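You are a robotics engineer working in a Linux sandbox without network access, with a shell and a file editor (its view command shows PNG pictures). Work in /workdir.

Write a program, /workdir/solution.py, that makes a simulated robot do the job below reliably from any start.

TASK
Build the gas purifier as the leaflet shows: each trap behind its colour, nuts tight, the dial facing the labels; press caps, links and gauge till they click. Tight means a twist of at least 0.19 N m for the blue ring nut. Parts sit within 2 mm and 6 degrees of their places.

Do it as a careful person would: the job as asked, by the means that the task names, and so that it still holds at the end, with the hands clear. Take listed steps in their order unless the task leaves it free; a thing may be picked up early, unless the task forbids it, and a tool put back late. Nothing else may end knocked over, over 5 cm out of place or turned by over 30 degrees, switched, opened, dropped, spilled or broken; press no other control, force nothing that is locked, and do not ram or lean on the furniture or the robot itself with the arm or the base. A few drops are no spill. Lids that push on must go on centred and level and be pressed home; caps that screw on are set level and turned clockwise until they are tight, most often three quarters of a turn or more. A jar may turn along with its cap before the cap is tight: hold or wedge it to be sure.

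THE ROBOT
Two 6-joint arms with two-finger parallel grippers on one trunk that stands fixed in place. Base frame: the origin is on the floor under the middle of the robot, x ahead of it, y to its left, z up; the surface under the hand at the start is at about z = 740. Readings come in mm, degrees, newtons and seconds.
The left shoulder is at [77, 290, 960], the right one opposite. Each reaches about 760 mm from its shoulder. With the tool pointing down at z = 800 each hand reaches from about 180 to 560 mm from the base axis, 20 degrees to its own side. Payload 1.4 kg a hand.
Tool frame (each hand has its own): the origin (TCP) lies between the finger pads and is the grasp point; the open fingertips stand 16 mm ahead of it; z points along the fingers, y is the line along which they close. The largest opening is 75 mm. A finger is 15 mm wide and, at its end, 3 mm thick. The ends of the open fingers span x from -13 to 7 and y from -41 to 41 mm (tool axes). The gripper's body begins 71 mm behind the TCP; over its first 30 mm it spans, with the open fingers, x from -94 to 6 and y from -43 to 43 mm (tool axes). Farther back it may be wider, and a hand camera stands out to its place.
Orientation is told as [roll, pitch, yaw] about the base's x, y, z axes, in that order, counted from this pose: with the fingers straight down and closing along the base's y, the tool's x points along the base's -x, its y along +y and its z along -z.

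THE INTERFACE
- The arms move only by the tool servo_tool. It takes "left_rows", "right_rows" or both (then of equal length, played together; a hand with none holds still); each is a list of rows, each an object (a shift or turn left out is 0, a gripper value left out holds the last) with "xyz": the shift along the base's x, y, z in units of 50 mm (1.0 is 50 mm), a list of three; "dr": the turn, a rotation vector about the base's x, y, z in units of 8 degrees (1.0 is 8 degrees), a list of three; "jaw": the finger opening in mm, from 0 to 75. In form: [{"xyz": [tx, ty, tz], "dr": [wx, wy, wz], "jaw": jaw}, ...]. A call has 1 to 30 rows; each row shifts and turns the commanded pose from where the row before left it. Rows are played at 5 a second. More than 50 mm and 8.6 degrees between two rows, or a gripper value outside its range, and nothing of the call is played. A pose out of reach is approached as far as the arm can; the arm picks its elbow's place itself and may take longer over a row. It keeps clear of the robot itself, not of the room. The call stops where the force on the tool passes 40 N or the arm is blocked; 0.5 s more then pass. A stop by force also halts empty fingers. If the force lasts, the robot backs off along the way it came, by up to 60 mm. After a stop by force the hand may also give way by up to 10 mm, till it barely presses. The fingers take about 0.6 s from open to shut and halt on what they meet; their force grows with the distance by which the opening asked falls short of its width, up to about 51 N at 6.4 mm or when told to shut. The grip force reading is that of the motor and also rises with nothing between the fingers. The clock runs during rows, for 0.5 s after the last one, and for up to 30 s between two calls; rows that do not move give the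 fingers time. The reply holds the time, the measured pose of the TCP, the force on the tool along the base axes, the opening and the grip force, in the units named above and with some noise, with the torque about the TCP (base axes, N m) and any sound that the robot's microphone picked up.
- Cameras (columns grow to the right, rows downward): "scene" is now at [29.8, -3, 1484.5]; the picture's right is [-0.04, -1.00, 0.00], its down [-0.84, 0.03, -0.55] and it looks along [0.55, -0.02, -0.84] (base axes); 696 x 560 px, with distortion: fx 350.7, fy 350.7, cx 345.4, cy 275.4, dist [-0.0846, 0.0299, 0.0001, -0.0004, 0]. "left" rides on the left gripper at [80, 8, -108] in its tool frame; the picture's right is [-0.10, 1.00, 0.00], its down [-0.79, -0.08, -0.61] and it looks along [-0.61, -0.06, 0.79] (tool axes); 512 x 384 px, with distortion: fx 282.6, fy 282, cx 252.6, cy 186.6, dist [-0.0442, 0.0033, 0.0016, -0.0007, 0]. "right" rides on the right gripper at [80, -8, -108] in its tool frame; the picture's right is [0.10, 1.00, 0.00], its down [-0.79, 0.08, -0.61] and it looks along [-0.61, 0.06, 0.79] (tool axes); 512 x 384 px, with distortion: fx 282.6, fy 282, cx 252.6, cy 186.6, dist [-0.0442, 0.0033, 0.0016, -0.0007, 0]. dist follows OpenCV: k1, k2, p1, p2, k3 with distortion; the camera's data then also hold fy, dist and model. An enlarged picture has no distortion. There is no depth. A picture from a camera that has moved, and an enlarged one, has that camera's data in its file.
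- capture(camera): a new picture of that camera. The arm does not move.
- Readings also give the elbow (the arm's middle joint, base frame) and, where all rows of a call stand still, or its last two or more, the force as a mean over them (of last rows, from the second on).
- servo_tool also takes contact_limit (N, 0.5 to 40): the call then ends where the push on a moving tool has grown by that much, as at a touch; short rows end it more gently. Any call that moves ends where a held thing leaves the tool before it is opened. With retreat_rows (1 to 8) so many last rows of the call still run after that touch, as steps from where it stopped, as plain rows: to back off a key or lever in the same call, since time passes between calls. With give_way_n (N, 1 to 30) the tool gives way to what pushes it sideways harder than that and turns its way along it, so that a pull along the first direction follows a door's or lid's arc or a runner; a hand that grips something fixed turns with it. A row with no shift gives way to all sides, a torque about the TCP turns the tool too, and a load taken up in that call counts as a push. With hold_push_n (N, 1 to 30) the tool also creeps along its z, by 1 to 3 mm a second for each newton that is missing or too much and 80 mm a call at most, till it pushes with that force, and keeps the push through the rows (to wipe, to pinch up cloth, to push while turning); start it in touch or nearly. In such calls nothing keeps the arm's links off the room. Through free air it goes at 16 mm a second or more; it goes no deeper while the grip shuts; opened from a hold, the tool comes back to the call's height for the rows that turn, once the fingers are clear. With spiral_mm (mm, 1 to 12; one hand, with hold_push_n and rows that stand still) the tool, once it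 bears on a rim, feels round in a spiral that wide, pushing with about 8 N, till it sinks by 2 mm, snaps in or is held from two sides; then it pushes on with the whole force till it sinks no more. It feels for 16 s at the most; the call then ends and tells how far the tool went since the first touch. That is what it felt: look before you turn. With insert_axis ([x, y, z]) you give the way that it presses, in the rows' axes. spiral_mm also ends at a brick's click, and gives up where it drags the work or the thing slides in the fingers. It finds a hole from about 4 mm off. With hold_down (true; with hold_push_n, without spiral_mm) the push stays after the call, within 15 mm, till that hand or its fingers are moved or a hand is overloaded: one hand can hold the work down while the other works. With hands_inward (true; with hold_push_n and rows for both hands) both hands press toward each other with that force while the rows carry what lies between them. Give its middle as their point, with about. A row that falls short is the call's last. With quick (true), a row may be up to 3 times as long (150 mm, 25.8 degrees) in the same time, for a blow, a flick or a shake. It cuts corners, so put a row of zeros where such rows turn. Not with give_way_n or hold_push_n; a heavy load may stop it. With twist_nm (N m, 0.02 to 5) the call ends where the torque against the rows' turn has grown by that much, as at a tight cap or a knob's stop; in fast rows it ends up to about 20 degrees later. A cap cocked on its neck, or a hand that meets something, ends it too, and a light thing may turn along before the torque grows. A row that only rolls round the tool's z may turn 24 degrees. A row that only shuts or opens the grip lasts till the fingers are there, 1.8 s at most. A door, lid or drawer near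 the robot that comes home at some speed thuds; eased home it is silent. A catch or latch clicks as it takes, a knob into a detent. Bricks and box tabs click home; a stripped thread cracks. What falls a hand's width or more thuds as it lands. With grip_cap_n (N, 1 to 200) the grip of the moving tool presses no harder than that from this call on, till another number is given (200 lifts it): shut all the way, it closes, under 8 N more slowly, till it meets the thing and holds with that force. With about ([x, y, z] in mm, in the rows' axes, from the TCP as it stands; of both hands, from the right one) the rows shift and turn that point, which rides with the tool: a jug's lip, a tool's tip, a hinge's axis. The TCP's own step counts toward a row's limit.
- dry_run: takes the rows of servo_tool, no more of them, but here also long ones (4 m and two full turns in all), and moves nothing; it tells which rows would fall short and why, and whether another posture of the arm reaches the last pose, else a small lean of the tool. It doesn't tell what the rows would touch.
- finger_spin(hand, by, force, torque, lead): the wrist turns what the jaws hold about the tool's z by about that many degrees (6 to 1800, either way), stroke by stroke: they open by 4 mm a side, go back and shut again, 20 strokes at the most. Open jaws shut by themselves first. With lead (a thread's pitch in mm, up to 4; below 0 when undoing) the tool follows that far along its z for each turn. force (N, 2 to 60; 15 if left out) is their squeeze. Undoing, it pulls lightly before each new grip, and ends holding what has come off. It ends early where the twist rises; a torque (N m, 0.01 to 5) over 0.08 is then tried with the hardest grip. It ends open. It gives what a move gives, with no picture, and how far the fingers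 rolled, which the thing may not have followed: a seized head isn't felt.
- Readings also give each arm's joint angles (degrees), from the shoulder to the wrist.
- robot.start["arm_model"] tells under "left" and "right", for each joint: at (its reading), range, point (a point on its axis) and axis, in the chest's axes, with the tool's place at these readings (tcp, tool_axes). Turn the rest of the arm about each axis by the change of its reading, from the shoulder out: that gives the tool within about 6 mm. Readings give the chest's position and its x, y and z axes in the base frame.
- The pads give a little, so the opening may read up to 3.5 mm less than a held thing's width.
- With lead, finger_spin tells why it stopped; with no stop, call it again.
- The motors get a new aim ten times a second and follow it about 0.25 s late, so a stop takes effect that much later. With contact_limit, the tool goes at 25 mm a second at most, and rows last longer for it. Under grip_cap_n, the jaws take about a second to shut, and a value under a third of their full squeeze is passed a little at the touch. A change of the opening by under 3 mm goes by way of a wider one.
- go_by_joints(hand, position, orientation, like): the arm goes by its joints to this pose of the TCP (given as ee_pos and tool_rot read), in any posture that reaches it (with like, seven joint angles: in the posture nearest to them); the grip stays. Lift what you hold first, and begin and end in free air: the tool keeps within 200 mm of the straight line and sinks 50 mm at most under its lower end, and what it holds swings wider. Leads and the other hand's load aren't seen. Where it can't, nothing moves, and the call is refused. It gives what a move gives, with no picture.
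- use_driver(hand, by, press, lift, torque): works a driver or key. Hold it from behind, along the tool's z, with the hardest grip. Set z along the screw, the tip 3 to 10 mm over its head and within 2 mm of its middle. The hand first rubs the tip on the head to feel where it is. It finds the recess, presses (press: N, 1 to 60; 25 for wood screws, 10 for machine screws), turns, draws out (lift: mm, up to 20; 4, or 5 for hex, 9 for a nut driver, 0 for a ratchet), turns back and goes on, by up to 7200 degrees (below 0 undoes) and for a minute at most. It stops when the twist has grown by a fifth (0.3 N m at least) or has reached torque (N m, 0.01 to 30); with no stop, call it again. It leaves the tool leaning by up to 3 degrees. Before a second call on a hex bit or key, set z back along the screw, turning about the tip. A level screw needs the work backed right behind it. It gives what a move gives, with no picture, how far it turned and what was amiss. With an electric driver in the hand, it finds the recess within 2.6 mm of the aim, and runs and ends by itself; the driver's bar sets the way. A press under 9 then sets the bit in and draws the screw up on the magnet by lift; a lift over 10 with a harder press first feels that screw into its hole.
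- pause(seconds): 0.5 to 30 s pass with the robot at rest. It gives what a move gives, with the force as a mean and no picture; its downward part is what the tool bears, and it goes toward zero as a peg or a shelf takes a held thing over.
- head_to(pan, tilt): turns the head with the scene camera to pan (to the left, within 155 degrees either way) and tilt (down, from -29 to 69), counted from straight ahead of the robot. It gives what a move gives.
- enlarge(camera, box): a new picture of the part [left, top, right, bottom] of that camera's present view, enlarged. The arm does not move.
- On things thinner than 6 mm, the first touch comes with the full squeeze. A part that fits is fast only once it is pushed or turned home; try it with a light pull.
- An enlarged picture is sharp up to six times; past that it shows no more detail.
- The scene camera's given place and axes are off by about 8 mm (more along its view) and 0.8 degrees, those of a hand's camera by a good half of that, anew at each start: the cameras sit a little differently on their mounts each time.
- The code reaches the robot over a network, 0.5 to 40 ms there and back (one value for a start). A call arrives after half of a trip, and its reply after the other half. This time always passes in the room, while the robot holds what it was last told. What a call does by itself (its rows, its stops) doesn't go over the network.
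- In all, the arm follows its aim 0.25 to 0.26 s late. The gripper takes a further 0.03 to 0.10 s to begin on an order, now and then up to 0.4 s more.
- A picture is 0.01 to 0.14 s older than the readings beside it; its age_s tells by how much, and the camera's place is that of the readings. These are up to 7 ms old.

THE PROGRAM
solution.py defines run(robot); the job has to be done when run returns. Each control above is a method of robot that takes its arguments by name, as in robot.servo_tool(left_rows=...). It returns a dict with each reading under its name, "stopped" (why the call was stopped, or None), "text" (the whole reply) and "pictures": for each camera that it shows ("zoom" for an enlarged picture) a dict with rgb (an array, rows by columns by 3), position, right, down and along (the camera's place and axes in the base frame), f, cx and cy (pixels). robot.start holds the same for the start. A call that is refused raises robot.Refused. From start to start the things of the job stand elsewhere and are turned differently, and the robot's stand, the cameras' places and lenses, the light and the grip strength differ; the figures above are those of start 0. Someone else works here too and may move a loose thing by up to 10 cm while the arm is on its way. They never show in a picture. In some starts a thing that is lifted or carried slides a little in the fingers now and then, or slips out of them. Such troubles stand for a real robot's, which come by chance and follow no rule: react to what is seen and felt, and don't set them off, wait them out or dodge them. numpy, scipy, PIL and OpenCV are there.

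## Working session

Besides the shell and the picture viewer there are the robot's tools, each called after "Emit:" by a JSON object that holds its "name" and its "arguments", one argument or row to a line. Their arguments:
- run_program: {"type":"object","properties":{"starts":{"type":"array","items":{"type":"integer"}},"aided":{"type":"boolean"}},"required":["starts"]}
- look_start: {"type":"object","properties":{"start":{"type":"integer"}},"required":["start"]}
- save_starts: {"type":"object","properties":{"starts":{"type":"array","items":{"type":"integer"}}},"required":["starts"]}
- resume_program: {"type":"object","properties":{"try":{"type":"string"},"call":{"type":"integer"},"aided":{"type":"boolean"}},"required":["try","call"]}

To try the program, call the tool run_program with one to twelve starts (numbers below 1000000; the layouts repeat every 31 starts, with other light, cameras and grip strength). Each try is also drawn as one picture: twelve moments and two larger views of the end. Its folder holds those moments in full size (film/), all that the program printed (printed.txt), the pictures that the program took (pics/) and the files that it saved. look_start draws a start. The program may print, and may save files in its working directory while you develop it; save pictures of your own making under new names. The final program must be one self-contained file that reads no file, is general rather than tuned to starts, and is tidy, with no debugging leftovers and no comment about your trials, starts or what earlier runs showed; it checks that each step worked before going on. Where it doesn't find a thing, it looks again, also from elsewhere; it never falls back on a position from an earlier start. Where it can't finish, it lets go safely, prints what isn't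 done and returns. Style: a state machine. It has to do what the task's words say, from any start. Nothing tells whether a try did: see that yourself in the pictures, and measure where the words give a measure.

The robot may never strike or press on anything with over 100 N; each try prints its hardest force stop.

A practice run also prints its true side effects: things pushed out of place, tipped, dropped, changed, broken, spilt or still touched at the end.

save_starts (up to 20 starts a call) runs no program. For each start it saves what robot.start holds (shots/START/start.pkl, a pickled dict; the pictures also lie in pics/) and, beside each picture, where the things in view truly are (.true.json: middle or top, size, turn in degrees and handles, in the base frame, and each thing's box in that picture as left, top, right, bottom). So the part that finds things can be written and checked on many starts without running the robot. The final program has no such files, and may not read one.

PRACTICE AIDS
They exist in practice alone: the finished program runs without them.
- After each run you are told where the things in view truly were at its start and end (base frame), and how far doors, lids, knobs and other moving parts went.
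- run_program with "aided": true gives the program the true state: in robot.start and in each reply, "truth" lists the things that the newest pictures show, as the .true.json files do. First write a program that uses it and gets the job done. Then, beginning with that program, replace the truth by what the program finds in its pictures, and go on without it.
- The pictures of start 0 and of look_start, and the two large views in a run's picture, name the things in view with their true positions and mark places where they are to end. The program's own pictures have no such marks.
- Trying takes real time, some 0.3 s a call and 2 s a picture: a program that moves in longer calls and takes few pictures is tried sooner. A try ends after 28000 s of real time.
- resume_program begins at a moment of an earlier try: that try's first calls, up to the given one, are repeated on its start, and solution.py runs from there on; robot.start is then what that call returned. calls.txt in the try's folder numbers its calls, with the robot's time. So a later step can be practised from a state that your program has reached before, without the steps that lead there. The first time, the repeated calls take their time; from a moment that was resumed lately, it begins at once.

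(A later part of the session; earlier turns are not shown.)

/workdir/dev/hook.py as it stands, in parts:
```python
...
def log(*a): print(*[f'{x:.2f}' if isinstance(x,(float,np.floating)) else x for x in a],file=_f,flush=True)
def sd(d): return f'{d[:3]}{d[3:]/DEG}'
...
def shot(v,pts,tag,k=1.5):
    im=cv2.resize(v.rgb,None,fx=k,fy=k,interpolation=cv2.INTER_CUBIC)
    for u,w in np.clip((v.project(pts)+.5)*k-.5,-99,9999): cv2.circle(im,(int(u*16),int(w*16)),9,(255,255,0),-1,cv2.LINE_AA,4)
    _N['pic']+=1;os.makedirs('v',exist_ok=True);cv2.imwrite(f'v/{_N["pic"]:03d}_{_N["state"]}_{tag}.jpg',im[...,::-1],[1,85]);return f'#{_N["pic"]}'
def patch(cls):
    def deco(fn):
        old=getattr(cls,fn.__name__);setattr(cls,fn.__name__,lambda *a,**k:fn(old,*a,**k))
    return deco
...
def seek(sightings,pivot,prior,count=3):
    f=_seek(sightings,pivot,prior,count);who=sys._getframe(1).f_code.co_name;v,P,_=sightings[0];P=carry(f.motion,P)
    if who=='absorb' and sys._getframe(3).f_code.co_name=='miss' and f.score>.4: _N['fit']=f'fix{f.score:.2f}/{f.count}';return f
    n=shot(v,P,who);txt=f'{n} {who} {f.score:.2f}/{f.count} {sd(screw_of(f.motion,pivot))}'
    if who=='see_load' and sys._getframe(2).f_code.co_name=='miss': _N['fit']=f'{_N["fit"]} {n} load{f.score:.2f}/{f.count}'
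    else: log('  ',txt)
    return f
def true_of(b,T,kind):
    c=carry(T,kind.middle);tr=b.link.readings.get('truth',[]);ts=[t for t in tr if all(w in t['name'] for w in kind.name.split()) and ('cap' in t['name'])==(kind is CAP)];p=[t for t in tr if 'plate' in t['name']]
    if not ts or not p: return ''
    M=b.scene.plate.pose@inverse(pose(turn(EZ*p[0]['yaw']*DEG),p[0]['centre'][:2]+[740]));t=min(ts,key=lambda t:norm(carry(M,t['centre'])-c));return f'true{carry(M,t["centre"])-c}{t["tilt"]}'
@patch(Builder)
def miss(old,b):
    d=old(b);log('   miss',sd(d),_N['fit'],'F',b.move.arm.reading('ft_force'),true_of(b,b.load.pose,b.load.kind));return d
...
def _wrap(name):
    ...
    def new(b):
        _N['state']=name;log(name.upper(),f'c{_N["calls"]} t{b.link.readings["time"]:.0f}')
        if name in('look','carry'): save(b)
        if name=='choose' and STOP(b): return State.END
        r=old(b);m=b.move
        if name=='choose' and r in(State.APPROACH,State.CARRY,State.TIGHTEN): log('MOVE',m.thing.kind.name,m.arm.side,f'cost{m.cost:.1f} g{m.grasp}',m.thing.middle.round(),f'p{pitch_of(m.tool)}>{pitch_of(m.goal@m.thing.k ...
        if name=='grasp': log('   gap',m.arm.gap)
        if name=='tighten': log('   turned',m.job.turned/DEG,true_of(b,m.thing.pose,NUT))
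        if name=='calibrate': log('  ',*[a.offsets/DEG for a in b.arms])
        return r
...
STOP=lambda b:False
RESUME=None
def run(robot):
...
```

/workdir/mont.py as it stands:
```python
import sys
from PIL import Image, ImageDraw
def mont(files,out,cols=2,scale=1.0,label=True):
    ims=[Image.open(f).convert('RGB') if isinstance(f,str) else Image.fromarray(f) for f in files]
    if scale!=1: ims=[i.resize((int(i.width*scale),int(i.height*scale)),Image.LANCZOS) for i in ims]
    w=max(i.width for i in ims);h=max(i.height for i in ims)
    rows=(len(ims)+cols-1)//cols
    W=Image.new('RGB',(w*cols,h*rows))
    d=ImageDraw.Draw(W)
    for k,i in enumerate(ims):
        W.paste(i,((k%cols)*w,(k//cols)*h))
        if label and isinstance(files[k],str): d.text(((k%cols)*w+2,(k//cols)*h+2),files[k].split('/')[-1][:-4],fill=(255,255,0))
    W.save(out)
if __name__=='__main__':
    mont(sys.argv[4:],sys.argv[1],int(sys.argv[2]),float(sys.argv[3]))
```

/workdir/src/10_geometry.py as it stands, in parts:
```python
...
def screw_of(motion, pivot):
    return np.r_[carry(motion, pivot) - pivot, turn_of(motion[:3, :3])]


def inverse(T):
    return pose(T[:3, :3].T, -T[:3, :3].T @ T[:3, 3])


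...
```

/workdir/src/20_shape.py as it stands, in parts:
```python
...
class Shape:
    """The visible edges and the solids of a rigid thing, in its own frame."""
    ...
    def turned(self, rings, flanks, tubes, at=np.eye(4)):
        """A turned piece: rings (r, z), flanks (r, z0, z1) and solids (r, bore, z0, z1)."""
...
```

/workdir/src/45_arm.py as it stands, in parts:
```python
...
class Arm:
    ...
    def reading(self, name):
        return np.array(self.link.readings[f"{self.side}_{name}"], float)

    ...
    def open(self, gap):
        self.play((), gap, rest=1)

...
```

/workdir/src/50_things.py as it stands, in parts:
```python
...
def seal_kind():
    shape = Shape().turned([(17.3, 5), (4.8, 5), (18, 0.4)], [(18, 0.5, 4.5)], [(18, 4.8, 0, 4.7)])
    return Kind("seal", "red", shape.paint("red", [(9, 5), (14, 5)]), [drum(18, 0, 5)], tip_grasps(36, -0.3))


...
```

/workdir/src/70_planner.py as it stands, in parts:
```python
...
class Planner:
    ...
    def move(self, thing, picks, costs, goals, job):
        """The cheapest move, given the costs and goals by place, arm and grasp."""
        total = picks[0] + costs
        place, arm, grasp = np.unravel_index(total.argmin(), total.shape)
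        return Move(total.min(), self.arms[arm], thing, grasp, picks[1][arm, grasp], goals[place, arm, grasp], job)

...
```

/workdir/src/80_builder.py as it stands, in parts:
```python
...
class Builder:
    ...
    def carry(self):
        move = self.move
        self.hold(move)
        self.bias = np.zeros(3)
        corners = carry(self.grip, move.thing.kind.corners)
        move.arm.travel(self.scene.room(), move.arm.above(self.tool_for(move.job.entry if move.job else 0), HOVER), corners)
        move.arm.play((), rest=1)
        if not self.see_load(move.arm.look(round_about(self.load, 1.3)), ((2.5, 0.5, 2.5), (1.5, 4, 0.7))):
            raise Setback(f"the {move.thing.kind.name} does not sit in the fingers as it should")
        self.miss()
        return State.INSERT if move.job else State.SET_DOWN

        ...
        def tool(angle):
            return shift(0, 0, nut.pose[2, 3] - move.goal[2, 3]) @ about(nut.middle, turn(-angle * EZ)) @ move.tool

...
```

```bash
cd /workdir && ./L | sed -n 1,130p | cut -c1-200
```

```text
SURVEY c0 t0
LOOK c14 t8
 plate 0.81 +cap[651. -281. 747.]/0(0.84) +cap[534. -409. 747.]/0(0.81) +cap[305. -210. 747.]/0(0.79) +seal[418. 426. 757.]/0(0.72) +seal[417. 350. 757.]/0(0.71) +nut[414. -183. 757.]/0(0.68) +seal[41
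CALIBRATE c22 t8
 #2 absorb 0.77/199 [-6.8 -2.3 -5.2][-0. -0. -0.3]
 #3 absorb 0.60/3855 [-16.2 0.8 -3.7][-2.7 -1.8 0.8]
 #4 absorb 0.66/2975 [-0.9 -1.2 0.2][0.1 -0.1 0.]
 #5 absorb 0.56/3263 [-1.5 -0.3 0.3][0.3 -0.7 0.6]
 #6 absorb 0.59/3002 [-0.4 -1.3 -0.4][0. 0.1 -0.3]
 #7 absorb 0.63/2450 [-0.2 -0.4 0.8][-0.1 0.1 0.1]
 [-0.1 0.6 0.1 2.2 0.9 0.6] [0. 0. 0. 0. 0. 0.]
CALIBRATE c40 t49
 #8 absorb 0.80/199 [-5.1 1.6 7.5][0.2 0.1 0.2]
 #9 absorb 0.50/2660 [-1.7 -0.9 5.2][-1.3 2.4 0.1]
 #10 absorb 0.69/1402 [2.8 0.4 -2.1][-0.8 0.1 -0.3]
 #11 absorb 0.50/3616 [1.3 -0.4 -2.][-0.1 -0.2 0.1]
 #12 absorb 0.48/2611 [-3. 4.7 0.3][0.2 0.2 0.2]
 #13 absorb 0.50/3064 [-0.2 -0.7 1.1][0.1 -0.1 0.1]
 [-0.1 0.6 0.1 2.2 0.9 0.6] [-0.5 0.3 0.7 -3.3 -0.1 -0.7]
CHOOSE c58 t73
MOVE seal left cost6.7 g5 [417. 350. 757.] p8>8 seat [508. 29. 768.] 
APPROACH c58 t73
 #14 absorb 0.65/797 [-3.7 0.8 -2.6][0.7 0.6 -0.]
 #15 approach 0.65/99 [-0.6 0.6 0.][0. -0. 0.]
GRASP c64 t80
 gap 34.40
CARRY c67 t85
 #16 see_load 0.61/76 [2.3 -1.5 0.9][3.2 -2.2 0.4]
 miss [0.9 0.1 32.5][3.6 -2. 0.4] fix0.75/535 #17 load0.59/74 F [-1.8 1.3 -0.6] true[-0.4 0.1 1.]4
INSERT c71 t90
 miss [-3.1 0.2 10.9][-0.1 0.1 -0.] fix0.78/543 #18 load0.63/74 F [0.8 -0.1 1.6] true[-0.5 -0. 0.6]1
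 miss [3. -0.7 10.3][0. 0.8 -0.2] fix0.78/516 #19 load0.67/74 F [1.1 -0.7 4.6] true[-0.6 0.7 1.2]1
 miss [1.7 -0.4 10.3][-0. 0. -0.2] fix0.78/529 #20 load0.64/74 F [0.8 -0.2 3.8] true[-1.3 0.4 1.2]0
 miss [-0.3 0.8 10.2][-0.2 0.1 0.] fix0.78/537 #21 load0.66/74 F [1.5 0. 4.5] true[-1.3 0.3 1.3]0
 miss [1.2 -0.9 10.2][0.1 0.2 0.1] fix0.78/528 #22 load0.64/74 F [0.6 0. -0.2] true[-0.8 0.9 1.3]0
 miss [0.9 0.2 10.3][0.1 -0.1 0.2] fix0.79/530 #23 load0.61/74 F [0.5 0.1 0.7] true[-1.4 0.9 1.2]0
 miss [-0. 0.5 10.4][0. -0.1 0.1] fix0.79/534 #24 load0.64/75 F [0.4 -0.1 0.5] true[-0.6 0.6 1.1]0
 miss [-0.6 -1.2 10.5][-0. 0.2 -0.] fix0.79/533 #25 load0.65/75 F [-0.7 -0.3 1.7] true[-1. 0.3 1.]0
 miss [2.5 -0.2 11.2][-0.5 -0.1 -0.2] fix0.79/516 #26 load0.66/74 F [0.2 -1. 0.1] true[-1.1 0.3 1.3]0
 miss [-3.5 2.7 11.4][-0.9 -2. 0.1] fix0.77/548 #27 load0.64/74 F [-0.1 0.4 3.] true[1. -0.6 0.1]0
 miss [0.8 -1.5 10.6][0.6 1.8 -0.1] fix0.79/507 #28 load0.65/74 F [2.3 -1.6 1.8] true[-0.5 0.6 0.9]2
 miss [2.6 1.3 10.3][-0.4 -0.1 0.1] fix0.77/527 #29 load0.64/74 F [0.4 1.3 2.2] true[-1.2 0.7 1.2]0
SETBACK INSERT the seal does not go in
RECOVER c95 t123
LOOK c97 t127
 plate 0.81 #30
CHOOSE c106 t132
MOVE seal left cost8.1 g5 [511. 30. 781.] p8>8 seat [508. 29. 768.] 
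CARRY c106 t132
 #31 see_load 0.55/74 [0.2 -0.2 0.2][0.9 -0. 0.]
 miss [-0.6 0.9 31.2][1.3 0.3 0.] fix0.75/567 #32 load0.58/74 F [-1.3 0.9 0.3] true[-1. 0.3 1.3]1
INSERT c110 t138
 miss [-1.5 0.3 13.2][-0.5 0.3 -0.2] fix0.76/580 #33 load0.60/74 F [0.3 -0.2 -0.1] true[-1.1 0.8 1.3]0
 miss [-0.4 0.3 10.1][-0.6 -0.8 0.2] fix0.77/574 #34 load0.64/74 F [1.3 -0.3 3.9] true[-1.2 0.8 1.4]1
 miss [-0.8 0.3 9.5][-0.2 0.3 -0.] fix0.75/579 #35 load0.62/74 F [0.7 -0.9 1.1] true[-0.8 0.8 2.]2
 miss [-1. -0. 9.2][0. 0.2 -0.1] fix0.77/583 #36 load0.61/74 F [1.5 -1. 2.4] true[-1.5 1.1 2.3]2
 miss [0.7 -0. 8.9][-0.2 0.1 -0.2] fix0.77/569 #37 load0.64/74 F [1.9 -0.5 1.9] true[-1.3 1.1 2.6]2
RELEASE c120 t151
CHECK c124 t156
 #38 absorb 0.80/693 [0.9 1.2 0.7][0. 0. 0.2]
 #39 check 0.70/66 [0.1 0.1 -0.][-1.7 -0.9 0.]
LOOK c127 t156
 plate 0.81 #40
CHOOSE c136 t161
MOVE seal left cost6.8 g4 [416. 274. 757.] p0>0 seat [424. 25. 768.] 
APPROACH c136 t161
 #41 absorb 0.62/906 [-0.7 2. -1.5][0.2 0.6 -0.7]
 #42 approach 0.74/99 [-0.1 -0.9 -0.][-0.1 -0. 0.]
GRASP c142 t170
 gap 34.60
CARRY c145 t174
 #43 see_load 0.35/74 [0.5 -0.6 -0.1][-2.9 -1.3 -0.]
 miss [2.5 0.5 31.][-4.2 -1.4 -0.7] fix0.77/896 #44 load0.48/76 F [-1.2 1.4 0.] true[-1.2 2.3 2.6]9
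INSERT c149 t178
 miss [-0.9 -0.9 14.4][-0.8 0.5 -0.1] fix0.78/858 #45 load0.57/77 F [0.2 0.8 0.8] true[-0.9 1.9 3.1]8
 miss [0.5 -0.8 10.3][-0.8 0.4 -0.2] fix0.78/823 #46 load0.58/77 F [1.1 0.1 3.3] true[-0.3 1.7 2.2]8
 miss [-1.7 2.4 11.2][-0.6 -0. 0.] fix0.77/825 #47 load0.60/77 F [2.8 -0.8 5.1] true[0. 0.6 1.3]7
 miss [1.4 -3. 11.5][-0.4 0.7 -0.2] fix0.79/830 #48 load0.61/78 F [1.1 -1. 3.7] true[-0.3 0.9 2.]7
 miss [0.8 -0.5 11.7][-0.5 0.5 -0.] fix0.78/827 #49 load0.58/77 F [0.3 -0.2 4.] true[-0.6 1.4 1.8]6
 miss [-0.1 -1. 11.8][-0.2 0.1 0.1] fix0.77/826 #50 load0.59/77 F [2.2 -0.2 4.6] true[-0.8 0.9 1.7]6
 miss [-0.5 0.2 11.6][-0.4 -0.2 -0.1] fix0.78/826 #51 load0.58/77 F [2.2 -0.6 5.1] true[-0.3 1.7 1.9]5
 miss [0.1 -0.3 11.6][-0.5 0. -0.1] fix0.78/845 #52 load0.60/77 F [2.1 0.8 5.] true[-0.9 1.3 1.9]6
 miss [0.8 -0.1 11.6][-0.7 -0.1 -0.1] fix0.77/822 #53 load0.58/77 F [1.7 0.7 5.4] true[-0.6 1. 1.9]5
 miss [-3.5 1.9 13.8][-0.7 0.1 -0.1] fix0.77/842 #54 load0.60/77 F [0.2 0.1 2.6] true[0.7 0.1 -0.3]5
 miss [1.9 -2.7 13.4][-0.5 0.8 -0.] fix0.79/801 #55 load0.63/79 F [2.3 -1.7 5.5] true[0.3 0.6 0.1]5
 miss [0.7 2.3 10.5][-0.4 0.3 -0.1] fix0.77/818 #56 load0.62/79 F [-0.6 1. 4.] true[0.6 0.6 0.]4
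SETBACK INSERT the seal does not go in
RECOVER c173 t210
LOOK c175 t214
 plate 0.80 #57
CHOOSE c184 t217
MOVE seal left cost8.2 g4 [425. 27. 781.] p0>0 seat [425. 25. 768.] 
CARRY c184 t217
 #58 see_load 0.53/79 [1.3 -0.5 -0.8][0.4 3.5 0.4]
 miss [2.1 -2.4 31.3][-0.1 3.5 0.2] fix0.78/895 #59 load0.48/77 F [-1. 1.6 -0.4] true[-0.1 0.3 1.2]4
INSERT c188 t221
 miss [-0.8 -0. 15.8][-0.3 0.3 0.] fix0.77/824 #60 load0.60/77 F [-0.6 0.3 0.3] true[0. 1. 0.7]1
 miss [-1.4 1.3 13.7][-0.8 -0.9 -0.1] fix0.77/836 #61 load0.59/77 F [0.7 0.5 4.4] true[-0.4 0.6 0.8]1
 miss [0.4 -1.3 14.][-0.8 -0.7 -0.2] fix0.78/823 #62 load0.62/78 F [-0.7 -0.2 4.6] true[-0.2 0.2 0.5]2
 miss [1.1 -1.2 13.7][-0.5 -0.5 -0.2] fix0.78/819 #63 load0.58/78 F [0.4 0.6 5.7] true[0.1 1.1 1.8]2
 miss [0.2 -1.1 13.5][-0.7 -0.4 -0.2] fix0.77/827 #64 load0.60/77 F [1.4 -1.1 5.4] true[0. 1. 2.]3
 miss [0. 1. 12.9][-0.3 -0.2 -0.1] fix0.79/841 #65 load0.58/77 F [0.8 -0.5 5.] true[-0.8 0.9 1.6]4
 miss [0.3 -0.5 13.4][-0.5 -0.3 -0.2] fix0.78/838 #66 load0.57/77 F [1.2 0.4 5.7] true[-0.1 1.4 2.1]4
 miss [-0.5 -2. 12.8][-0.8 -0.2 -0.1] fix0.79/833 #67 load0.59/77 F [0.6 0. 4.9] true[-0.3 0.9 2.7]4
 miss [1.2 -0.4 12.8][-0.9 -0.3 0.] fix0.78/830 #68 load0.57/77 F [0.7 -0.7 5.5] true[-1. 1.3 2.7]4
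 miss [-2.8 0.6 13.7][-0.1 -0. -0.] fix0.77/848 #69 load0.53/77 F [0.1 0.4 4.9] true[0. 1.4 1.8]5
 miss [1.5 -1.3 13.][-0.3 0.1 0.] fix0.78/826 #70 load0.60/76 F [1.1 0.4 5.2] true[-1.3 1.2 2.5]5
 miss [-1.2 2.9 12.2][-0. -0.2 -0.1] fix0.78/829 #71 load0.56/77 F [1.2 -1. 5.1] true[-0.5 1.1 2.3]5
SETBACK INSERT the seal does not go in
RECOVER c212 t254
LOOK c214 t258
 plate 0.81 #72
CHOOSE c223 t260
MOVE seal left cost7.9 g4 [423. 28. 783.] p0>0 table [340. 300. 740.] 
CARRY c223 t260
 ! STOP stopped in row 18 (left hand): the held thing left the tool; the commanded pose is now the measured one
SETBACK CARRY stopped in row 18 (left hand): the held thing left the tool; the commanded pose is now the measured one
RECOVER c224 t266
LOOK c227 t271
 plate 0.81 +seal[344. 294. 742.]/0(0.78) #73
CHOOSE c236 t274
MOVE seal left cost7.2 g5 [344. 294. 742.] p8>8 seat [424. 25. 768.] 
APPROACH c236 t274
 #74 absorb 0.49/1243 [-2.8 1.5 0.2][0.2 -0.2 -0.1]
 #75 approach 0.77/99 [1.1 0.8 -0.5][0. 0. 0.]
GRASP c242 t280
 gap 34.50
CARRY c245 t285
 #76 see_load 0.59/74 [0.9 -0.5 -1.2][0.1 -0.3 0.]
 miss [-2.3 1.9 30.5][-0. -0.7 -0.] fix0.75/916 #77 load0.51/74 F [-1.3 0.6 0.5] true[-0.4 1.1 1.]0
```

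View /workdir/runs/029_start9/film.png

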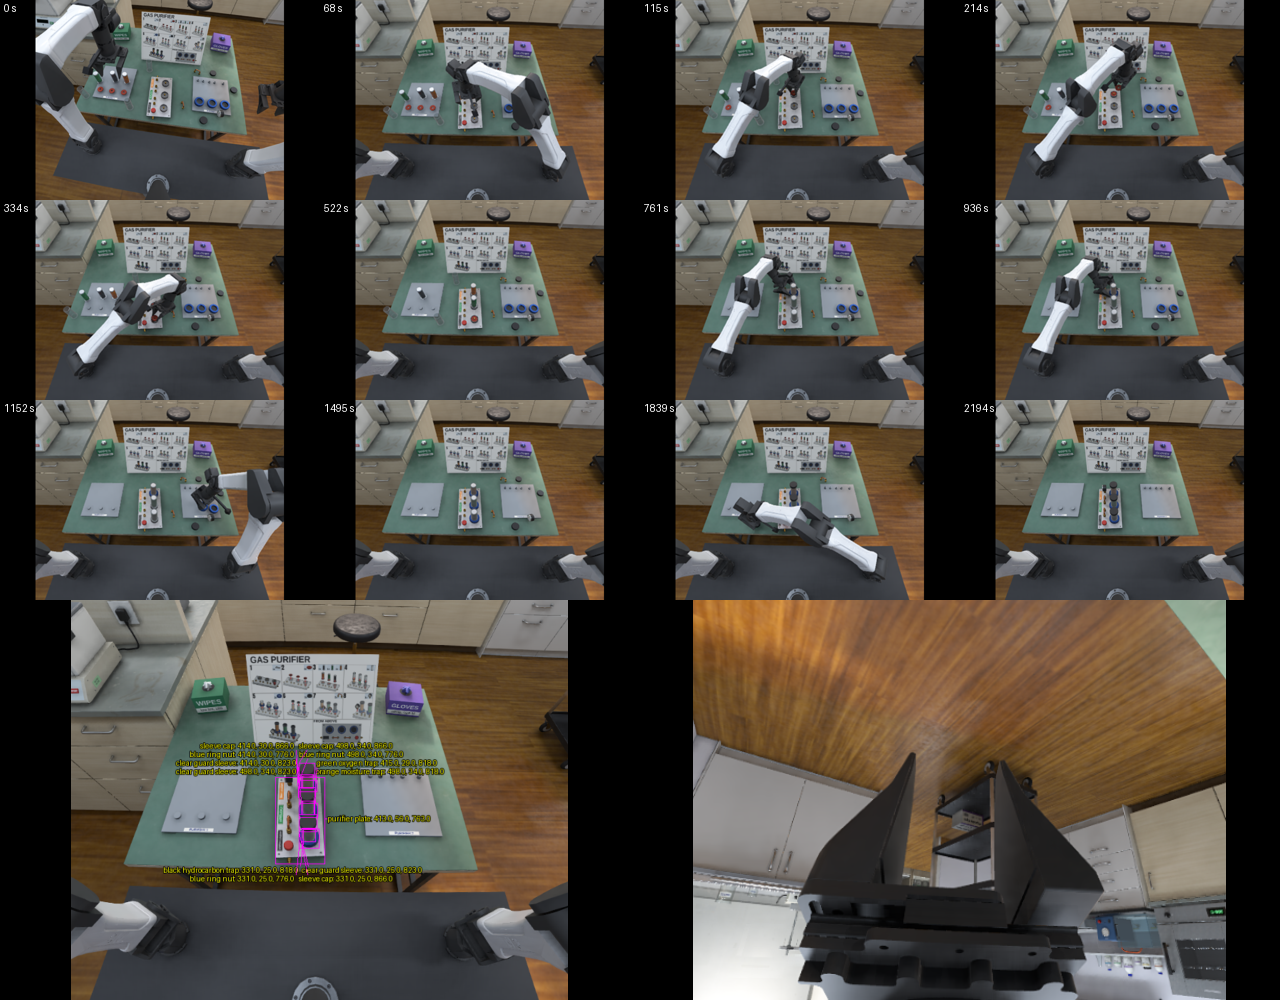

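```bash
cd /workdir && cat dev/cr.py; sed -n 1,60p dev/lib.py; ls runs/029_start9/v | sed -n 14,46p | tr '\n' ' '
```

```text
# cr.py size cols n:kind[:f] ...  f = only false/tilted ones and missed
from lib import *
H=int(sys.argv[1]);ims=[]
for a in sys.argv[3:]:
    n,kind,*f=a.split(':');n=int(n);d=pickle.load(open(f'/tmp/sv{n}.pkl','rb'));im=np.pad(cv2.imread(f'/tmp/sv{n}.jpg')[...,::-1],((H,H),(H,H),(0,0)));w,v=stitched(n)
    th=[(k,T,p) for k,T,p in d['things'] if kind in k];ps=[p for k,T,p in th]
    if f:
        tr=[carry(inverse(d['M']),t['centre']) for t in truth_of(n) if kind in kind_of(t['name']).name];mid=[carry(T,kind_of(k).middle) for k,T,p in th]
        ps=[p for p,m in zip(ps,mid) if min(norm(m-c) for c in tr)>4]+[v.project(c) for c in tr if min(norm(m-c) for m in mid)>30]
    for p in ps:
        x,y=p.astype(int);c=im[y:y+2*H,x:x+2*H].copy();c=cv2.resize(c,(200,200),interpolation=cv2.INTER_CUBIC);cv2.putText(c,str(n),(2,14),0,.5,(255,0,0),2);ims.append(c)
mont(ims,'/tmp/a.jpg',int(sys.argv[2]))
import glob,pickle,sys,os
os.environ.setdefault('OMP_NUM_THREADS','1');os.environ.setdefault('OPENBLAS_NUM_THREADS','1')
sys.path.insert(0,'/workdir')
from mont import mont
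for _f in sorted(glob.glob('/workdir/src/[0-9]*.py')): exec(compile(open(_f).read(),_f,'exec'))
np.set_printoptions(precision=2,suppress=True,linewidth=200)
def draw(view,pts,col=(255,255,0),im=None,k=2):
    if im is None: im=cv2.resize(view.rgb,None,fx=k,fy=k,interpolation=cv2.INTER_CUBIC)
    if len(pts):
      for u,v in (view.project(pts)+.5)*k-.5:
        if abs(u)<5000 and abs(v)<5000: cv2.circle(im,(int(u*16),int(v*16)),12,col,-1,cv2.LINE_AA,4)
    return im
def load(run): return pickle.load(open(f'/workdir/runs/{run}/data.pkl','rb'))
def adjust(build,par,obs,free,iters=5,width=1.0,prior=1.0):
    """shape bundle adjustment: obs = list of [view,T,info]"""
    p0=dict(par)
    for it in range(iters):
        S=build(par);Ss=[build({**par,k:par[k]+1e-4}) for k in free]
        H=np.eye(len(free))/prior**2;g=np.array([p0[k]-par[k] for k in free])/prior**2;sc=[]
        for o in obs:
            v,T,info=o
            F=align([(v,*visible_edges(v,[(S,T)]))],T[:3,3],info,widths=(1.5*width,width));T=o[1]=F.motion@T;sc.append(F.score)
            eye=carry(inverse(T),v.eye);P,D=S.outline(eye)
            ok=v.shows(carry(T,P))&~S.hides(P,eye)
            for sh,Ts in v.screens: ok&=~sh.hides(carry(inverse(Ts)@T,P),carry(inverse(Ts),v.eye),1.5)
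            dP=[(s.outline(eye)[0]-P)[ok]/1e-4@T[:3,:3].T for s in Ss]
            W=carry(T,P[ok]);px,n=v.normals(W,D[ok]@T[:3,:3].T);off,st=v.edges_near(px,n,int(3*width+1))
            li=st*np.exp(-.5*(off/width)**2);tot=li.sum(1);e=(li*off).sum(1)/(tot+1e-9);w=tot/(tot+.25)/(1.5*width)**2
            loc=carry(inverse(v.pose),W);fl=loc[:,:2]/loc[:,2:]
            sl=(np.c_[n,-(n*fl).sum(1)]*v.f/loc[:,2:])@v.pose[:3,:3].T
            A=np.c_[sl,np.cross(W-T[:3,3],sl)];B=np.array([(d*sl).sum(1) for d in dP]).T
            AA=(A*w[:,None]).T@A+info;AB=(A*w[:,None]).T@B;K=np.linalg.solve(AA,AB)
            H+=(B*w[:,None]).T@B-AB.T@K;g+=B.T@(w*e)-K.T@(A.T@(w*e))
        d=np.linalg.solve(H,g)
        for k,x in zip(free,d): par[k]+=x*1.3
    sd=np.sqrt(np.diag(np.linalg.inv(H)))
    print('score',np.mean(sc).round(3),' '.join(f'{k}={par[k]:.2f}({s:.2f})' for k,s in zip(free,sd)))
def O(p): return type('o',(),p)
def adjust2(build,par,obs,free,iters=5,width=1.0,prior=1.0):
    """obs = list of [[(view,key)..],T,info]; build(par,key)"""
    p0=dict(par)
    for it in range(iters):
        cache={}
        def get(key):
            if key not in cache: cache[key]=(build(par,key),[build({**par,k:par[k]+1e-5},key) for k in free])
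            return cache[key]
        H=np.eye(len(free))/prior**2;g=np.array([p0[k]-par[k] for k in free])/prior**2;sc=[]
        for o in obs:
            vs,T,info=o
            F=align([(v,*visible_edges(v,[(get(k)[0],T)])) for v,k in vs],T[:3,3],info,widths=(1.5*width,width));T=o[1]=F.motion@T;sc.append(F.score)
            A=[];B=[];E=[];Wt=[]
            for v,k in vs:
                S,Ss=get(k);eye=carry(inverse(T),v.eye);P,D=S.outline(eye)
                ok=v.shows(carry(T,P))&~S.hides(P,eye)
                if not ok.any(): continue
                dP=[(s.outline(eye)[0]-P)[ok]/1e-5@T[:3,:3].T for s in Ss]
                W=carry(T,P[ok]);px,n=v.normals(W,D[ok]@T[:3,:3].T);off,st=v.edges_near(px,n,int(3*width+1))
                li=st*np.exp(-.5*(off/width)**2);tot=li.sum(1);E.append((li*off).sum(1)/(tot+1e-9));Wt.append(tot/(tot+.25)/(1.5*width)**2)
                loc=carry(inverse(v.pose),W);fl=loc[:,:2]/loc[:,2:]
                sl=(np.c_[n,-(n*fl).sum(1)]*v.f/loc[:,2:])@v.pose[:3,:3].T
014_approach_absorb.jpg 015_approach_approach.jpg 016_carry_see_load.jpg 017_carry_see_load.jpg 018_insert_see_load.jpg 019_insert_see_load.jpg 020_insert_see_load.jpg 021_insert_see_load.jpg 022_insert_see_load.jpg 023_insert_see_load.jpg 024_insert_see_load.jpg 025_insert_see_load.jpg 026_insert_see_load.jpg 027_insert_see_load.jpg 028_insert_see_load.jpg 029_insert_see_load.jpg 030_look_head.jpg 031_carry_see_load.jpg 032_carry_see_load.jpg 033_insert_see_load.jpg 034_insert_see_load.jpg 035_insert_see_load.jpg 036_insert_see_load.jpg 037_insert_see_load.jpg 038_check_absorb.jpg 039_check_check.jpg 040_look_head.jpg 041_approach_absorb.jpg 042_approach_approach.jpg 043_carry_see_load.jpg 044_carry_see_load.jpg 045_insert_see_load.jpg 046_insert_see_load.jpg 
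```

```bash
cd /workdir && ./L | sed -n 130,260p | cut -c1-170 | grep -v -E "^ plate|^LOOK|^CHOOSE|^GRASP|^RELEASE|^CHECK|^APPROACH"
```

```text
 miss [-2.3 1.9 30.5][-0. -0.7 -0.] fix0.75/916 #77 load0.51/74 F [-1.3 0.6 0.5] true[-0.4 1.1 1.]0
INSERT c249 t288
 miss [-0.6 0. 13.][-0.5 -0.2 0.] fix0.75/848 #78 load0.67/74 F [-0.2 0.1 0.1] true[-1.2 0.9 1.5]1
 miss [-0.6 -0.6 8.5][-0.9 -0.8 0.1] fix0.75/832 #79 load0.57/74 F [0.7 0.3 0.7] true[-0.2 1.6 1.]1
 miss [-0.3 -0.8 8.4][-0.5 -0.2 -0.2] fix0.76/834 #80 load0.58/74 F [-0.5 0. 0.4] true[-0.5 0.7 1.1]2
 miss [-0.7 0.3 7.9][-0. 0.1 -0.2] fix0.77/829 #81 load0.59/74 F [0.4 0.3 0.6] true[-0.1 0.7 0.6]3
 #82 absorb 0.77/946 [0.7 0.8 1.1][0. -0.1 0.2]
 #83 check 0.73/70 [-0. -0.1 -0.5][0.1 -1.8 -0.]
MOVE seal left cost7.5 g3 [418. 426. 757.] p15>15 seat [341. 21. 768.] 
 #85 absorb 0.59/1041 [1.9 3. -0.3][0.3 0.3 0.2]
 #86 approach 0.74/97 [0.2 0.1 0.7][-0.1 0. -0.]
 gap 34.30
CARRY c282 t322
 #87 see_load 0.62/76 [-0.6 1.1 -0.4][-2.7 0.1 0.4]
 miss [3.2 1.7 30.][-3.2 -0.7 0.4] fix0.80/1018 #88 load0.63/80 F [0. -0.4 1.2] true[-0.1 1. 0.5]4
INSERT c286 t326
 miss [-0.6 -1.4 14.9][-1.3 -0.3 -0.] fix0.80/977 #89 load0.63/80 F [0.7 1.3 0.3] true[0.6 1.1 -0.4]4
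 miss [1. 1. 13.2][-1.1 -0.6 0.] fix0.79/946 #90 load0.66/83 F [2.1 -1.3 5.] true[0. 0.7 -0.7]5
 miss [-0.9 -0.9 14.][-0.7 -0.1 -0.1] fix0.79/967 #91 load0.65/84 F [1.7 -0.9 4.7] true[-0.1 0.7 -1.5]5
 miss [-2.2 2.6 15.9][-1.2 -1. -0.1] fix0.79/948 #92 load0.63/84 F [2.4 -2.4 6.2] true[0.3 0.2 -2.4]7
 miss [11.5 -11.6 10.7][-3.1 -3. -0.1] fix0.76/1030 #93 load0.58/85 F [2.5 0.4 6.] true[0.4 1. -0.2]4
 miss [-3.4 2.9 15.7][-0.3 0.6 0.3] fix0.79/941 #94 load0.52/84 F [1.9 -2.3 6.3] true[1.5 -0.1 -2.2]8
 miss [-4. 3.8 14.9][0.4 0.5 0.3] fix0.79/914 #95 load0.62/85 F [3.1 -2. 6.4] true[1.1 0.1 -1.4]8
 miss [-1.8 0.2 15.][-0.7 -0.3 0.1] fix0.79/958 #96 load0.69/84 F [1.6 -1.7 5.] true[0.8 0.6 -1.5]7
 miss [4.3 -5.8 12.][-2.4 -1.6 -0.] fix0.78/1001 #97 load0.69/85 F [1.8 -2.4 4.9] true[0.6 0.4 -0.5]6
 miss [-0.1 -1.4 13.1][-2.2 -1.1 0.1] fix0.79/967 #98 load0.60/83 F [2.2 -3.3 6.6] true[0.1 1.1 -0.6]7
 miss [10.8 -10.4 9.5][-3.5 -3.5 -0.1] fix0.77/1019 #99 load0.66/80 F [1. 0.1 7.2] true[0.2 0.9 -0.]5
 miss [-8.8 11.1 13.1][-0.7 -0.3 -0.1] fix0.81/848 #100 load0.71/80 F [2. -3.4 4.7] true[0. 0.8 0.4]10
SETBACK INSERT the seal does not go in
RECOVER c310 t359
MOVE seal left cost8.7 g3 [332. 32. 784.] p15>15 seat [341. 21. 768.] 
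CARRY c321 t366
 #102 see_load 0.65/68 [0.8 -0.7 -1.][4.6 3.2 0.3]
 miss [22.7 -32. -4.5][-3. -2.7 -0.1] fix0.73/872 #103 load0.68/69 F [1.4 -1.7 -0.8] true[-0.2 1.2 0.]1
INSERT c325 t371
 miss [0.5 -1.5 15.][-1.4 -0.5 0.2] fix0.78/1006 #104 load0.62/83 F [0.2 0.1 -0.2] true[0.1 -0.2 0.5]5
 miss [-1. 1.7 17.2][0.5 0.4 0.2] fix0.78/1008 #105 load0.69/84 F [2. -1. 5.4] true[0.6 -1.3 -3.7]6
 miss [-1.5 1.8 18.1][0.7 0.4 0.] fix0.79/989 #106 load0.70/88 F [3.5 -3.3 6.7] true[1. -1.3 -4.6]6
 miss [0.7 -2. 15.3][-0.8 -0.5 -0.] fix0.79/1004 #107 load0.60/87 F [2.3 -2.4 6.9] true[0.9 -0.7 -1.8]5
 miss [-1.9 1.4 16.2][-0. 0.2 -0.1] fix0.79/986 #108 load0.65/86 F [1.5 -1.1 5.4] true[0.4 -1.1 -2.7]7
 miss [0.1 -2.3 14.7][-0.6 0.1 0.] fix0.78/979 #109 load0.62/84 F [1.3 -1.5 5.4] true[0.5 -1.4 -1.2]7
 miss [0.6 2.7 12.2][-0.4 -0.5 -0.2] fix0.79/983 #110 load0.60/84 F [1. -1.5 2.2] true[-0. -0.3 -0.7]8
 miss [-1.5 -4.9 11.2][-1.5 -0.5 0.2] fix0.78/958 #111 load0.62/84 F [-0.3 1. 3.5] true[0. -0.8 -0.7]8
 miss [7.9 -8.3 12.2][-3.1 -2.7 -0.1] fix0.78/1052 #112 load0.73/83 F [2.5 -3.7 6.5] true[-0.3 -0.5 0.3]6
 miss [-1.4 0.5 15.6][-1.4 -0.5 0.1] fix0.78/996 #113 load0.62/79 F [-0.7 0.9 6.2] true[0.9 -1.2 -2.1]8
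 miss [6.4 -5.6 13.7][-3.1 -2.7 -0.2] fix0.78/1061 #114 load0.70/81 F [2.2 -2.5 7.3] true[0.2 -0.2 -0.2]6
 miss [-1.6 4.9 13.][-1.1 -1.3 -0.6] fix0.78/993 #115 load0.60/80 F [3.9 -5.3 7.] true[0.2 -0.6 -0.5]9
SETBACK INSERT the seal does not go in
RECOVER c349 t404
MOVE seal left cost8.0 g3 [339. 26. 784.] p15>15 table [340. 300. 740.] 
CARRY c360 t411
 #117 see_load 0.67/81 [0.9 0.3 -2.5][0.3 1. -0.1]
 miss [2.5 -1.7 18.8][0.7 -0.6 -0.4] fix0.63/507 #118 load0.76/79 F [-0.4 0.7 0.6] true[-1.6 0.7 1.9]10
SET_DOWN c364 t417
 miss [0.7 -1.1 6.3][-0.3 -0.8 0.] fix0.63/405 #119 load0.73/79 F [-0.2 -1. 0.4] true[-1.8 0.1 2.4]11
 miss [4.5 -1. 5.1][-0. -0.9 0.1] fix0.63/406 #120 load0.75/78 F [-1.1 0.1 3.3] true[-1.6 1. 2.6]11
MOVE seal left cost6.4 g4 [343. 300. 742.] p0>0 seat [340. 22. 768.] 
 #122 absorb 0.57/975 [1.3 -1.4 -2.2][0.2 -0.6 0.1]
 #123 approach 0.81/99 [0.8 0.2 -0.4][0. -0. 0.]
 gap 34.60
CARRY c390 t441
 #124 see_load 0.50/74 [0.6 -0.4 -0.1][-0.3 -0.4 0.]
 miss [-0.9 -0. 32.8][-0.4 -0.1 -0.3] fix0.74/1152 #125 load0.50/76 F [0.2 0.8 0.] true[-0.5 0.4 0.7]1
INSERT c394 t445
 miss [-0.3 0.9 13.6][-0.4 -0.2 -0.1] fix0.75/1013 #126 load0.61/74 F [-0.5 0.2 0.8] true[-0.1 0.5 0.9]0
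 miss [-1.9 0.9 10.2][-1.4 -1. -0.2] fix0.76/961 #127 load0.64/74 F [1.8 0.5 1.5] true[0.4 -1.6 -0.7]1
 miss [1.2 -2.1 11.1][-0.3 0.2 -0.1] fix0.75/988 #128 load0.59/78 F [0.5 -0.6 3.5] true[0.3 -1.6 -0.6]2
 miss [0.1 -0.7 9.9][-0.3 0. -0.2] fix0.77/962 #129 load0.57/78 F [1.2 -0.3 1.1] true[0.4 -0.9 -0.4]2
 #130 absorb 0.77/1128 [0.1 0.8 1.6][0.1 -0. 0.1]
 #131 check 0.75/71 [0.2 0.2 -0.9][-2.9 -0.9 0.]
MOVE orange trap left cost0.6 g11 [495. 273. 793.] p16>16 seat [508. 29. 773.] 
 #133 absorb 0.62/1143 [1.4 1.4 -1.][0. -0.1 -0.3]
 #134 approach 0.71/239 [-0.1 0.2 -0.1][0.2 0.6 0.]
 gap 28.70
CARRY c427 t476
 #135 see_load 0.65/208 [1.2 -0.4 0.3][0.6 -1.5 0.2]
 miss [-0.5 3.2 25.4][1. -0.8 -0.] fix0.77/392 #136 load0.61/207 F [-1.4 -0.4 -1.7] true[-1.1 1.2 0.6]1
INSERT c431 t479
 miss [-2.5 2.7 8.6][0.2 0.9 -0.] fix0.79/441 #137 load0.60/207 F [-0.1 0.1 -0.6] true[0.5 0. 0.4]1
 miss [-2.2 1. 0.5][1. 1.2 -0.] fix0.79/423 #138 load0.64/190 F [0.7 0.4 -0.3] true[1. -0.6 -0.5]0
 #139 absorb 0.81/337 [0.1 0.2 0.6][-0.1 -0.1 0.2]
 #140 check 0.80/248 [0.5 -0.8 0.4][-0.2 -0.4 0.]
MOVE green trap left cost0.0 g9 [478. 449. 793.] p1>0 seat [424. 25. 773.] 
 #142 absorb 0.68/711 [-0.7 0. 1.8][-0. 0.5 -0.1]
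 #143 approach 0.68/268 [1.2 1.1 -1.3][0.7 -0.4 0.]
 gap 28.60
CARRY c460 t504
 #144 see_load 0.70/210 [0.3 0. 0.5][0.3 -1.3 -0.1]
 miss [2.3 2.2 27.][-0.1 -1. 0.2] fix0.73/1132 #145 load0.71/215 F [-1.8 0.9 -1.8] true[-0.8 -0.3 0.]1
INSERT c464 t508
 miss [-2. 0.2 7.3][0.1 0.2 -0.] fix0.74/1072 #146 load0.72/215 F [-0.5 1.5 -0.7] true[-0.5 -0.1 -0.3]1
 miss [1.1 -1. 0.6][-0.2 -0.1 -0.1] fix0.74/1040 #147 load0.74/215 F [0. -0.2 0.2] true[-0.4 -0.2 -0.6]1
 #148 absorb 0.75/1001 [0.3 0.3 0.3][0.1 0. 0.1]
 #149 check 0.72/260 [-0. 0.3 0.5][-0. 0.4 -0.]
```

```bash
cd /workdir && cat > V <<'E'
#!/usr/bin/env python3
# V runsuffix cols width [x0,y0,x1,y1 fractions] n n n ... -> /tmp/a.jpg
import sys,glob,cv2,numpy as np
d=sorted(glob.glob('/workdir/runs/*'+sys.argv[1]))[-1];cols,W=int(sys.argv[2]),int(sys.argv[3]);box=(0,0,1,1);ims=[]
for a in sys.argv[4:]:
    if ',' in a: box=list(map(float,a.split(',')));continue
    im=cv2.imread(glob.glob(f'{d}/v/{int(a):03d}_*')[0]);h,w=im.shape[:2];im=im[int(box[1]*h):int(box[3]*h),int(box[0]*w):int(box[2]*w)]
    im=cv2.resize(im,(W,int(W*im.shape[0]/im.shape[1])),interpolation=cv2.INTER_AREA if W<im.shape[1] else cv2.INTER_CUBIC);cv2.putText(im,a,(2,14),0,.5,(0,0,255),2);ims.append(im)
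rows=[]
for i in range(0,len(ims),cols):
    r=ims[i:i+cols];H=max(x.shape[0] for x in r);r=np.hstack([np.pad(x,((0,H-x.shape[0]),(0,0),(0,0))) for x in r]);rows.append(np.pad(r,((0,0),(0,W*cols-r.shape[1]),(0,0))))
cv2.imwrite('/tmp/a.jpg',np.vstack(rows),[1,90])
E
chmod +x V; ./V 029_start9 3 380 .3,.3,.7,.75 16 21 37 45 50 62 81 90 93
```

```text
(no output)
```

View /tmp/a.jpg

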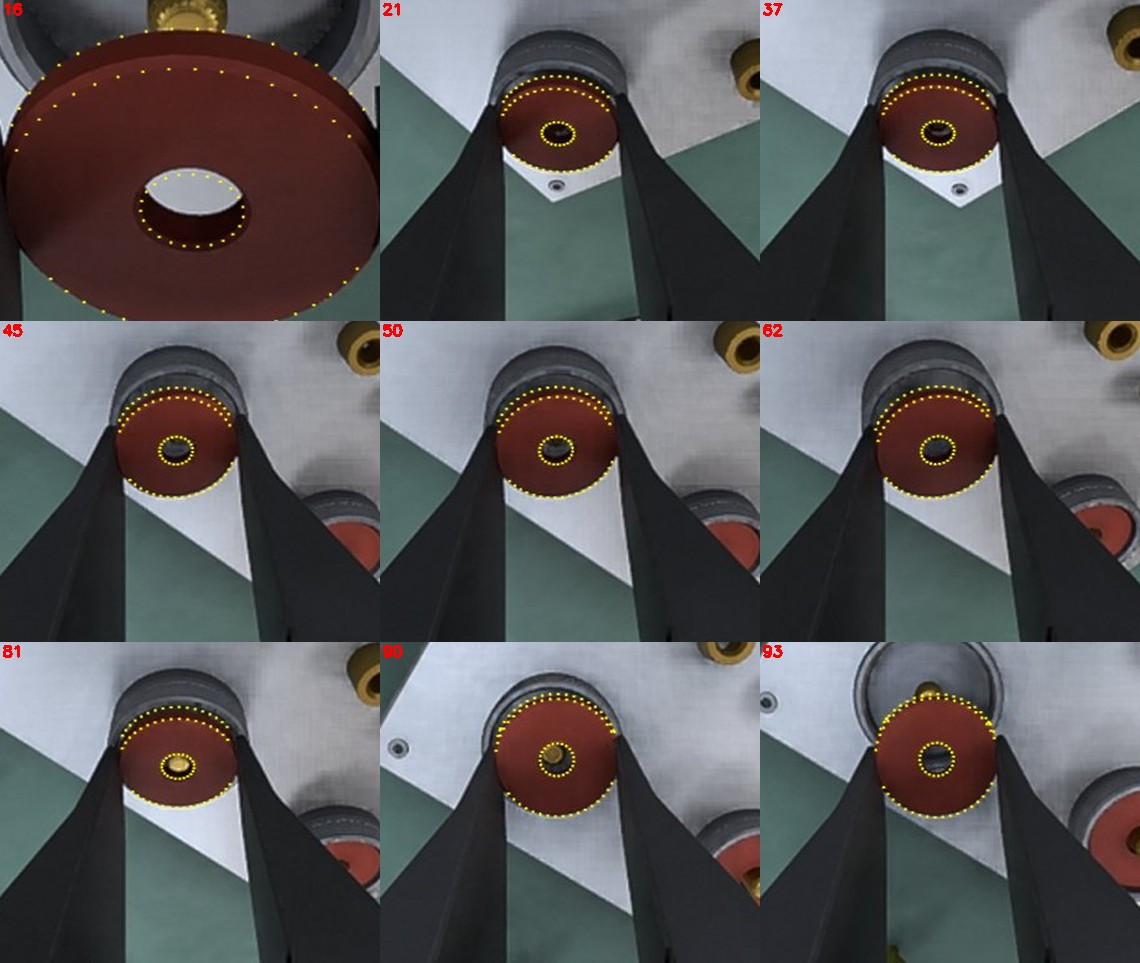

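```bash
cd /workdir && python3 - <<'E'
import re
p='dev/hook.py';s=open(p).read()
s=s.replace("""    n=shot(v,P,who);txt=""","""    L=sys._getframe(1).f_locals
    if who in('approach','see_load','check') and v.f>400:
        t=L['self'].move.thing;os.makedirs('d',exist_ok=True);pickle.dump(dict(png=cv2.imencode('.png',v.rgb)[1],f=v.f,centre=v.centre,pose=v.pose,kind=t.kind.name,T=f.motion@t.pose,tool=L['self'].move.arm.tool,gap=L['self'].move.arm.gap,who=who),open(f'd/{_N["pic"]+1:03d}.pkl','wb'))
    n=shot(v,P,who);txt=""")
s=s.replace("""@patch(Builder)
def note(""","""@patch(Arm)
def play(old,a,*x,**k):
    old(a,*x,**k);b=_N.get('b')
    if VERBOSE and _N['state']=='grasp': m=b.move;log('    g',sd(screw_of(inverse(m.tool)@a.tool,np.zeros(3))),a.gap,a.reading('ft_force'),true_of(b,a.tool@inverse(m.thing.kind.grasps[m.grasp]),m.thing.kind))
@patch(Builder)
def note(""")
s=s.replace("_N['state']=name;log(","_N['state']=name;_N['b']=b;log(").replace("RESUME=None","RESUME=None;VERBOSE=0")
open(p,'w').write(s)
p='src/50_things.py';s=open(p).read()
s=s.replace("""Shape().turned([(17.3, 5), (4.8, 5), (18, 0.4)], [(18, 0.5, 4.5)], [(18, 4.8, 0, 4.7)])""",
"""Shape().turned([(18, 4.2), (18, 0.8), (5.3, 5), (4.5, 4.2), (4.5, 0.8)], [(18, 0.8, 4.2)],
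                           [(18, 4.5, 0.8, 4.2), (17.2, 5.3, 0, 5)])""")
open(p,'w').write(s)
p='src/80_builder.py';s=open(p).read()
s=s.replace("((2.5, 0.5, 2.5), (1.5, 4, 0.7))","((2.5, 0.5, 2.5), (4, 4, 0.7))")
open(p,'w').write(s)
E
grep -n "seal" dev/x8.py | head -20; ./mk 'VERBOSE=1;STOP=lambda b:b.setbacks>1 or b.pending()[0].kind is not SEAL'; rm -rf runs/0[012]*/pics; df -h . | tail -1
```

```text
/dev/vda        252G  2.3G   79G   3% /
```

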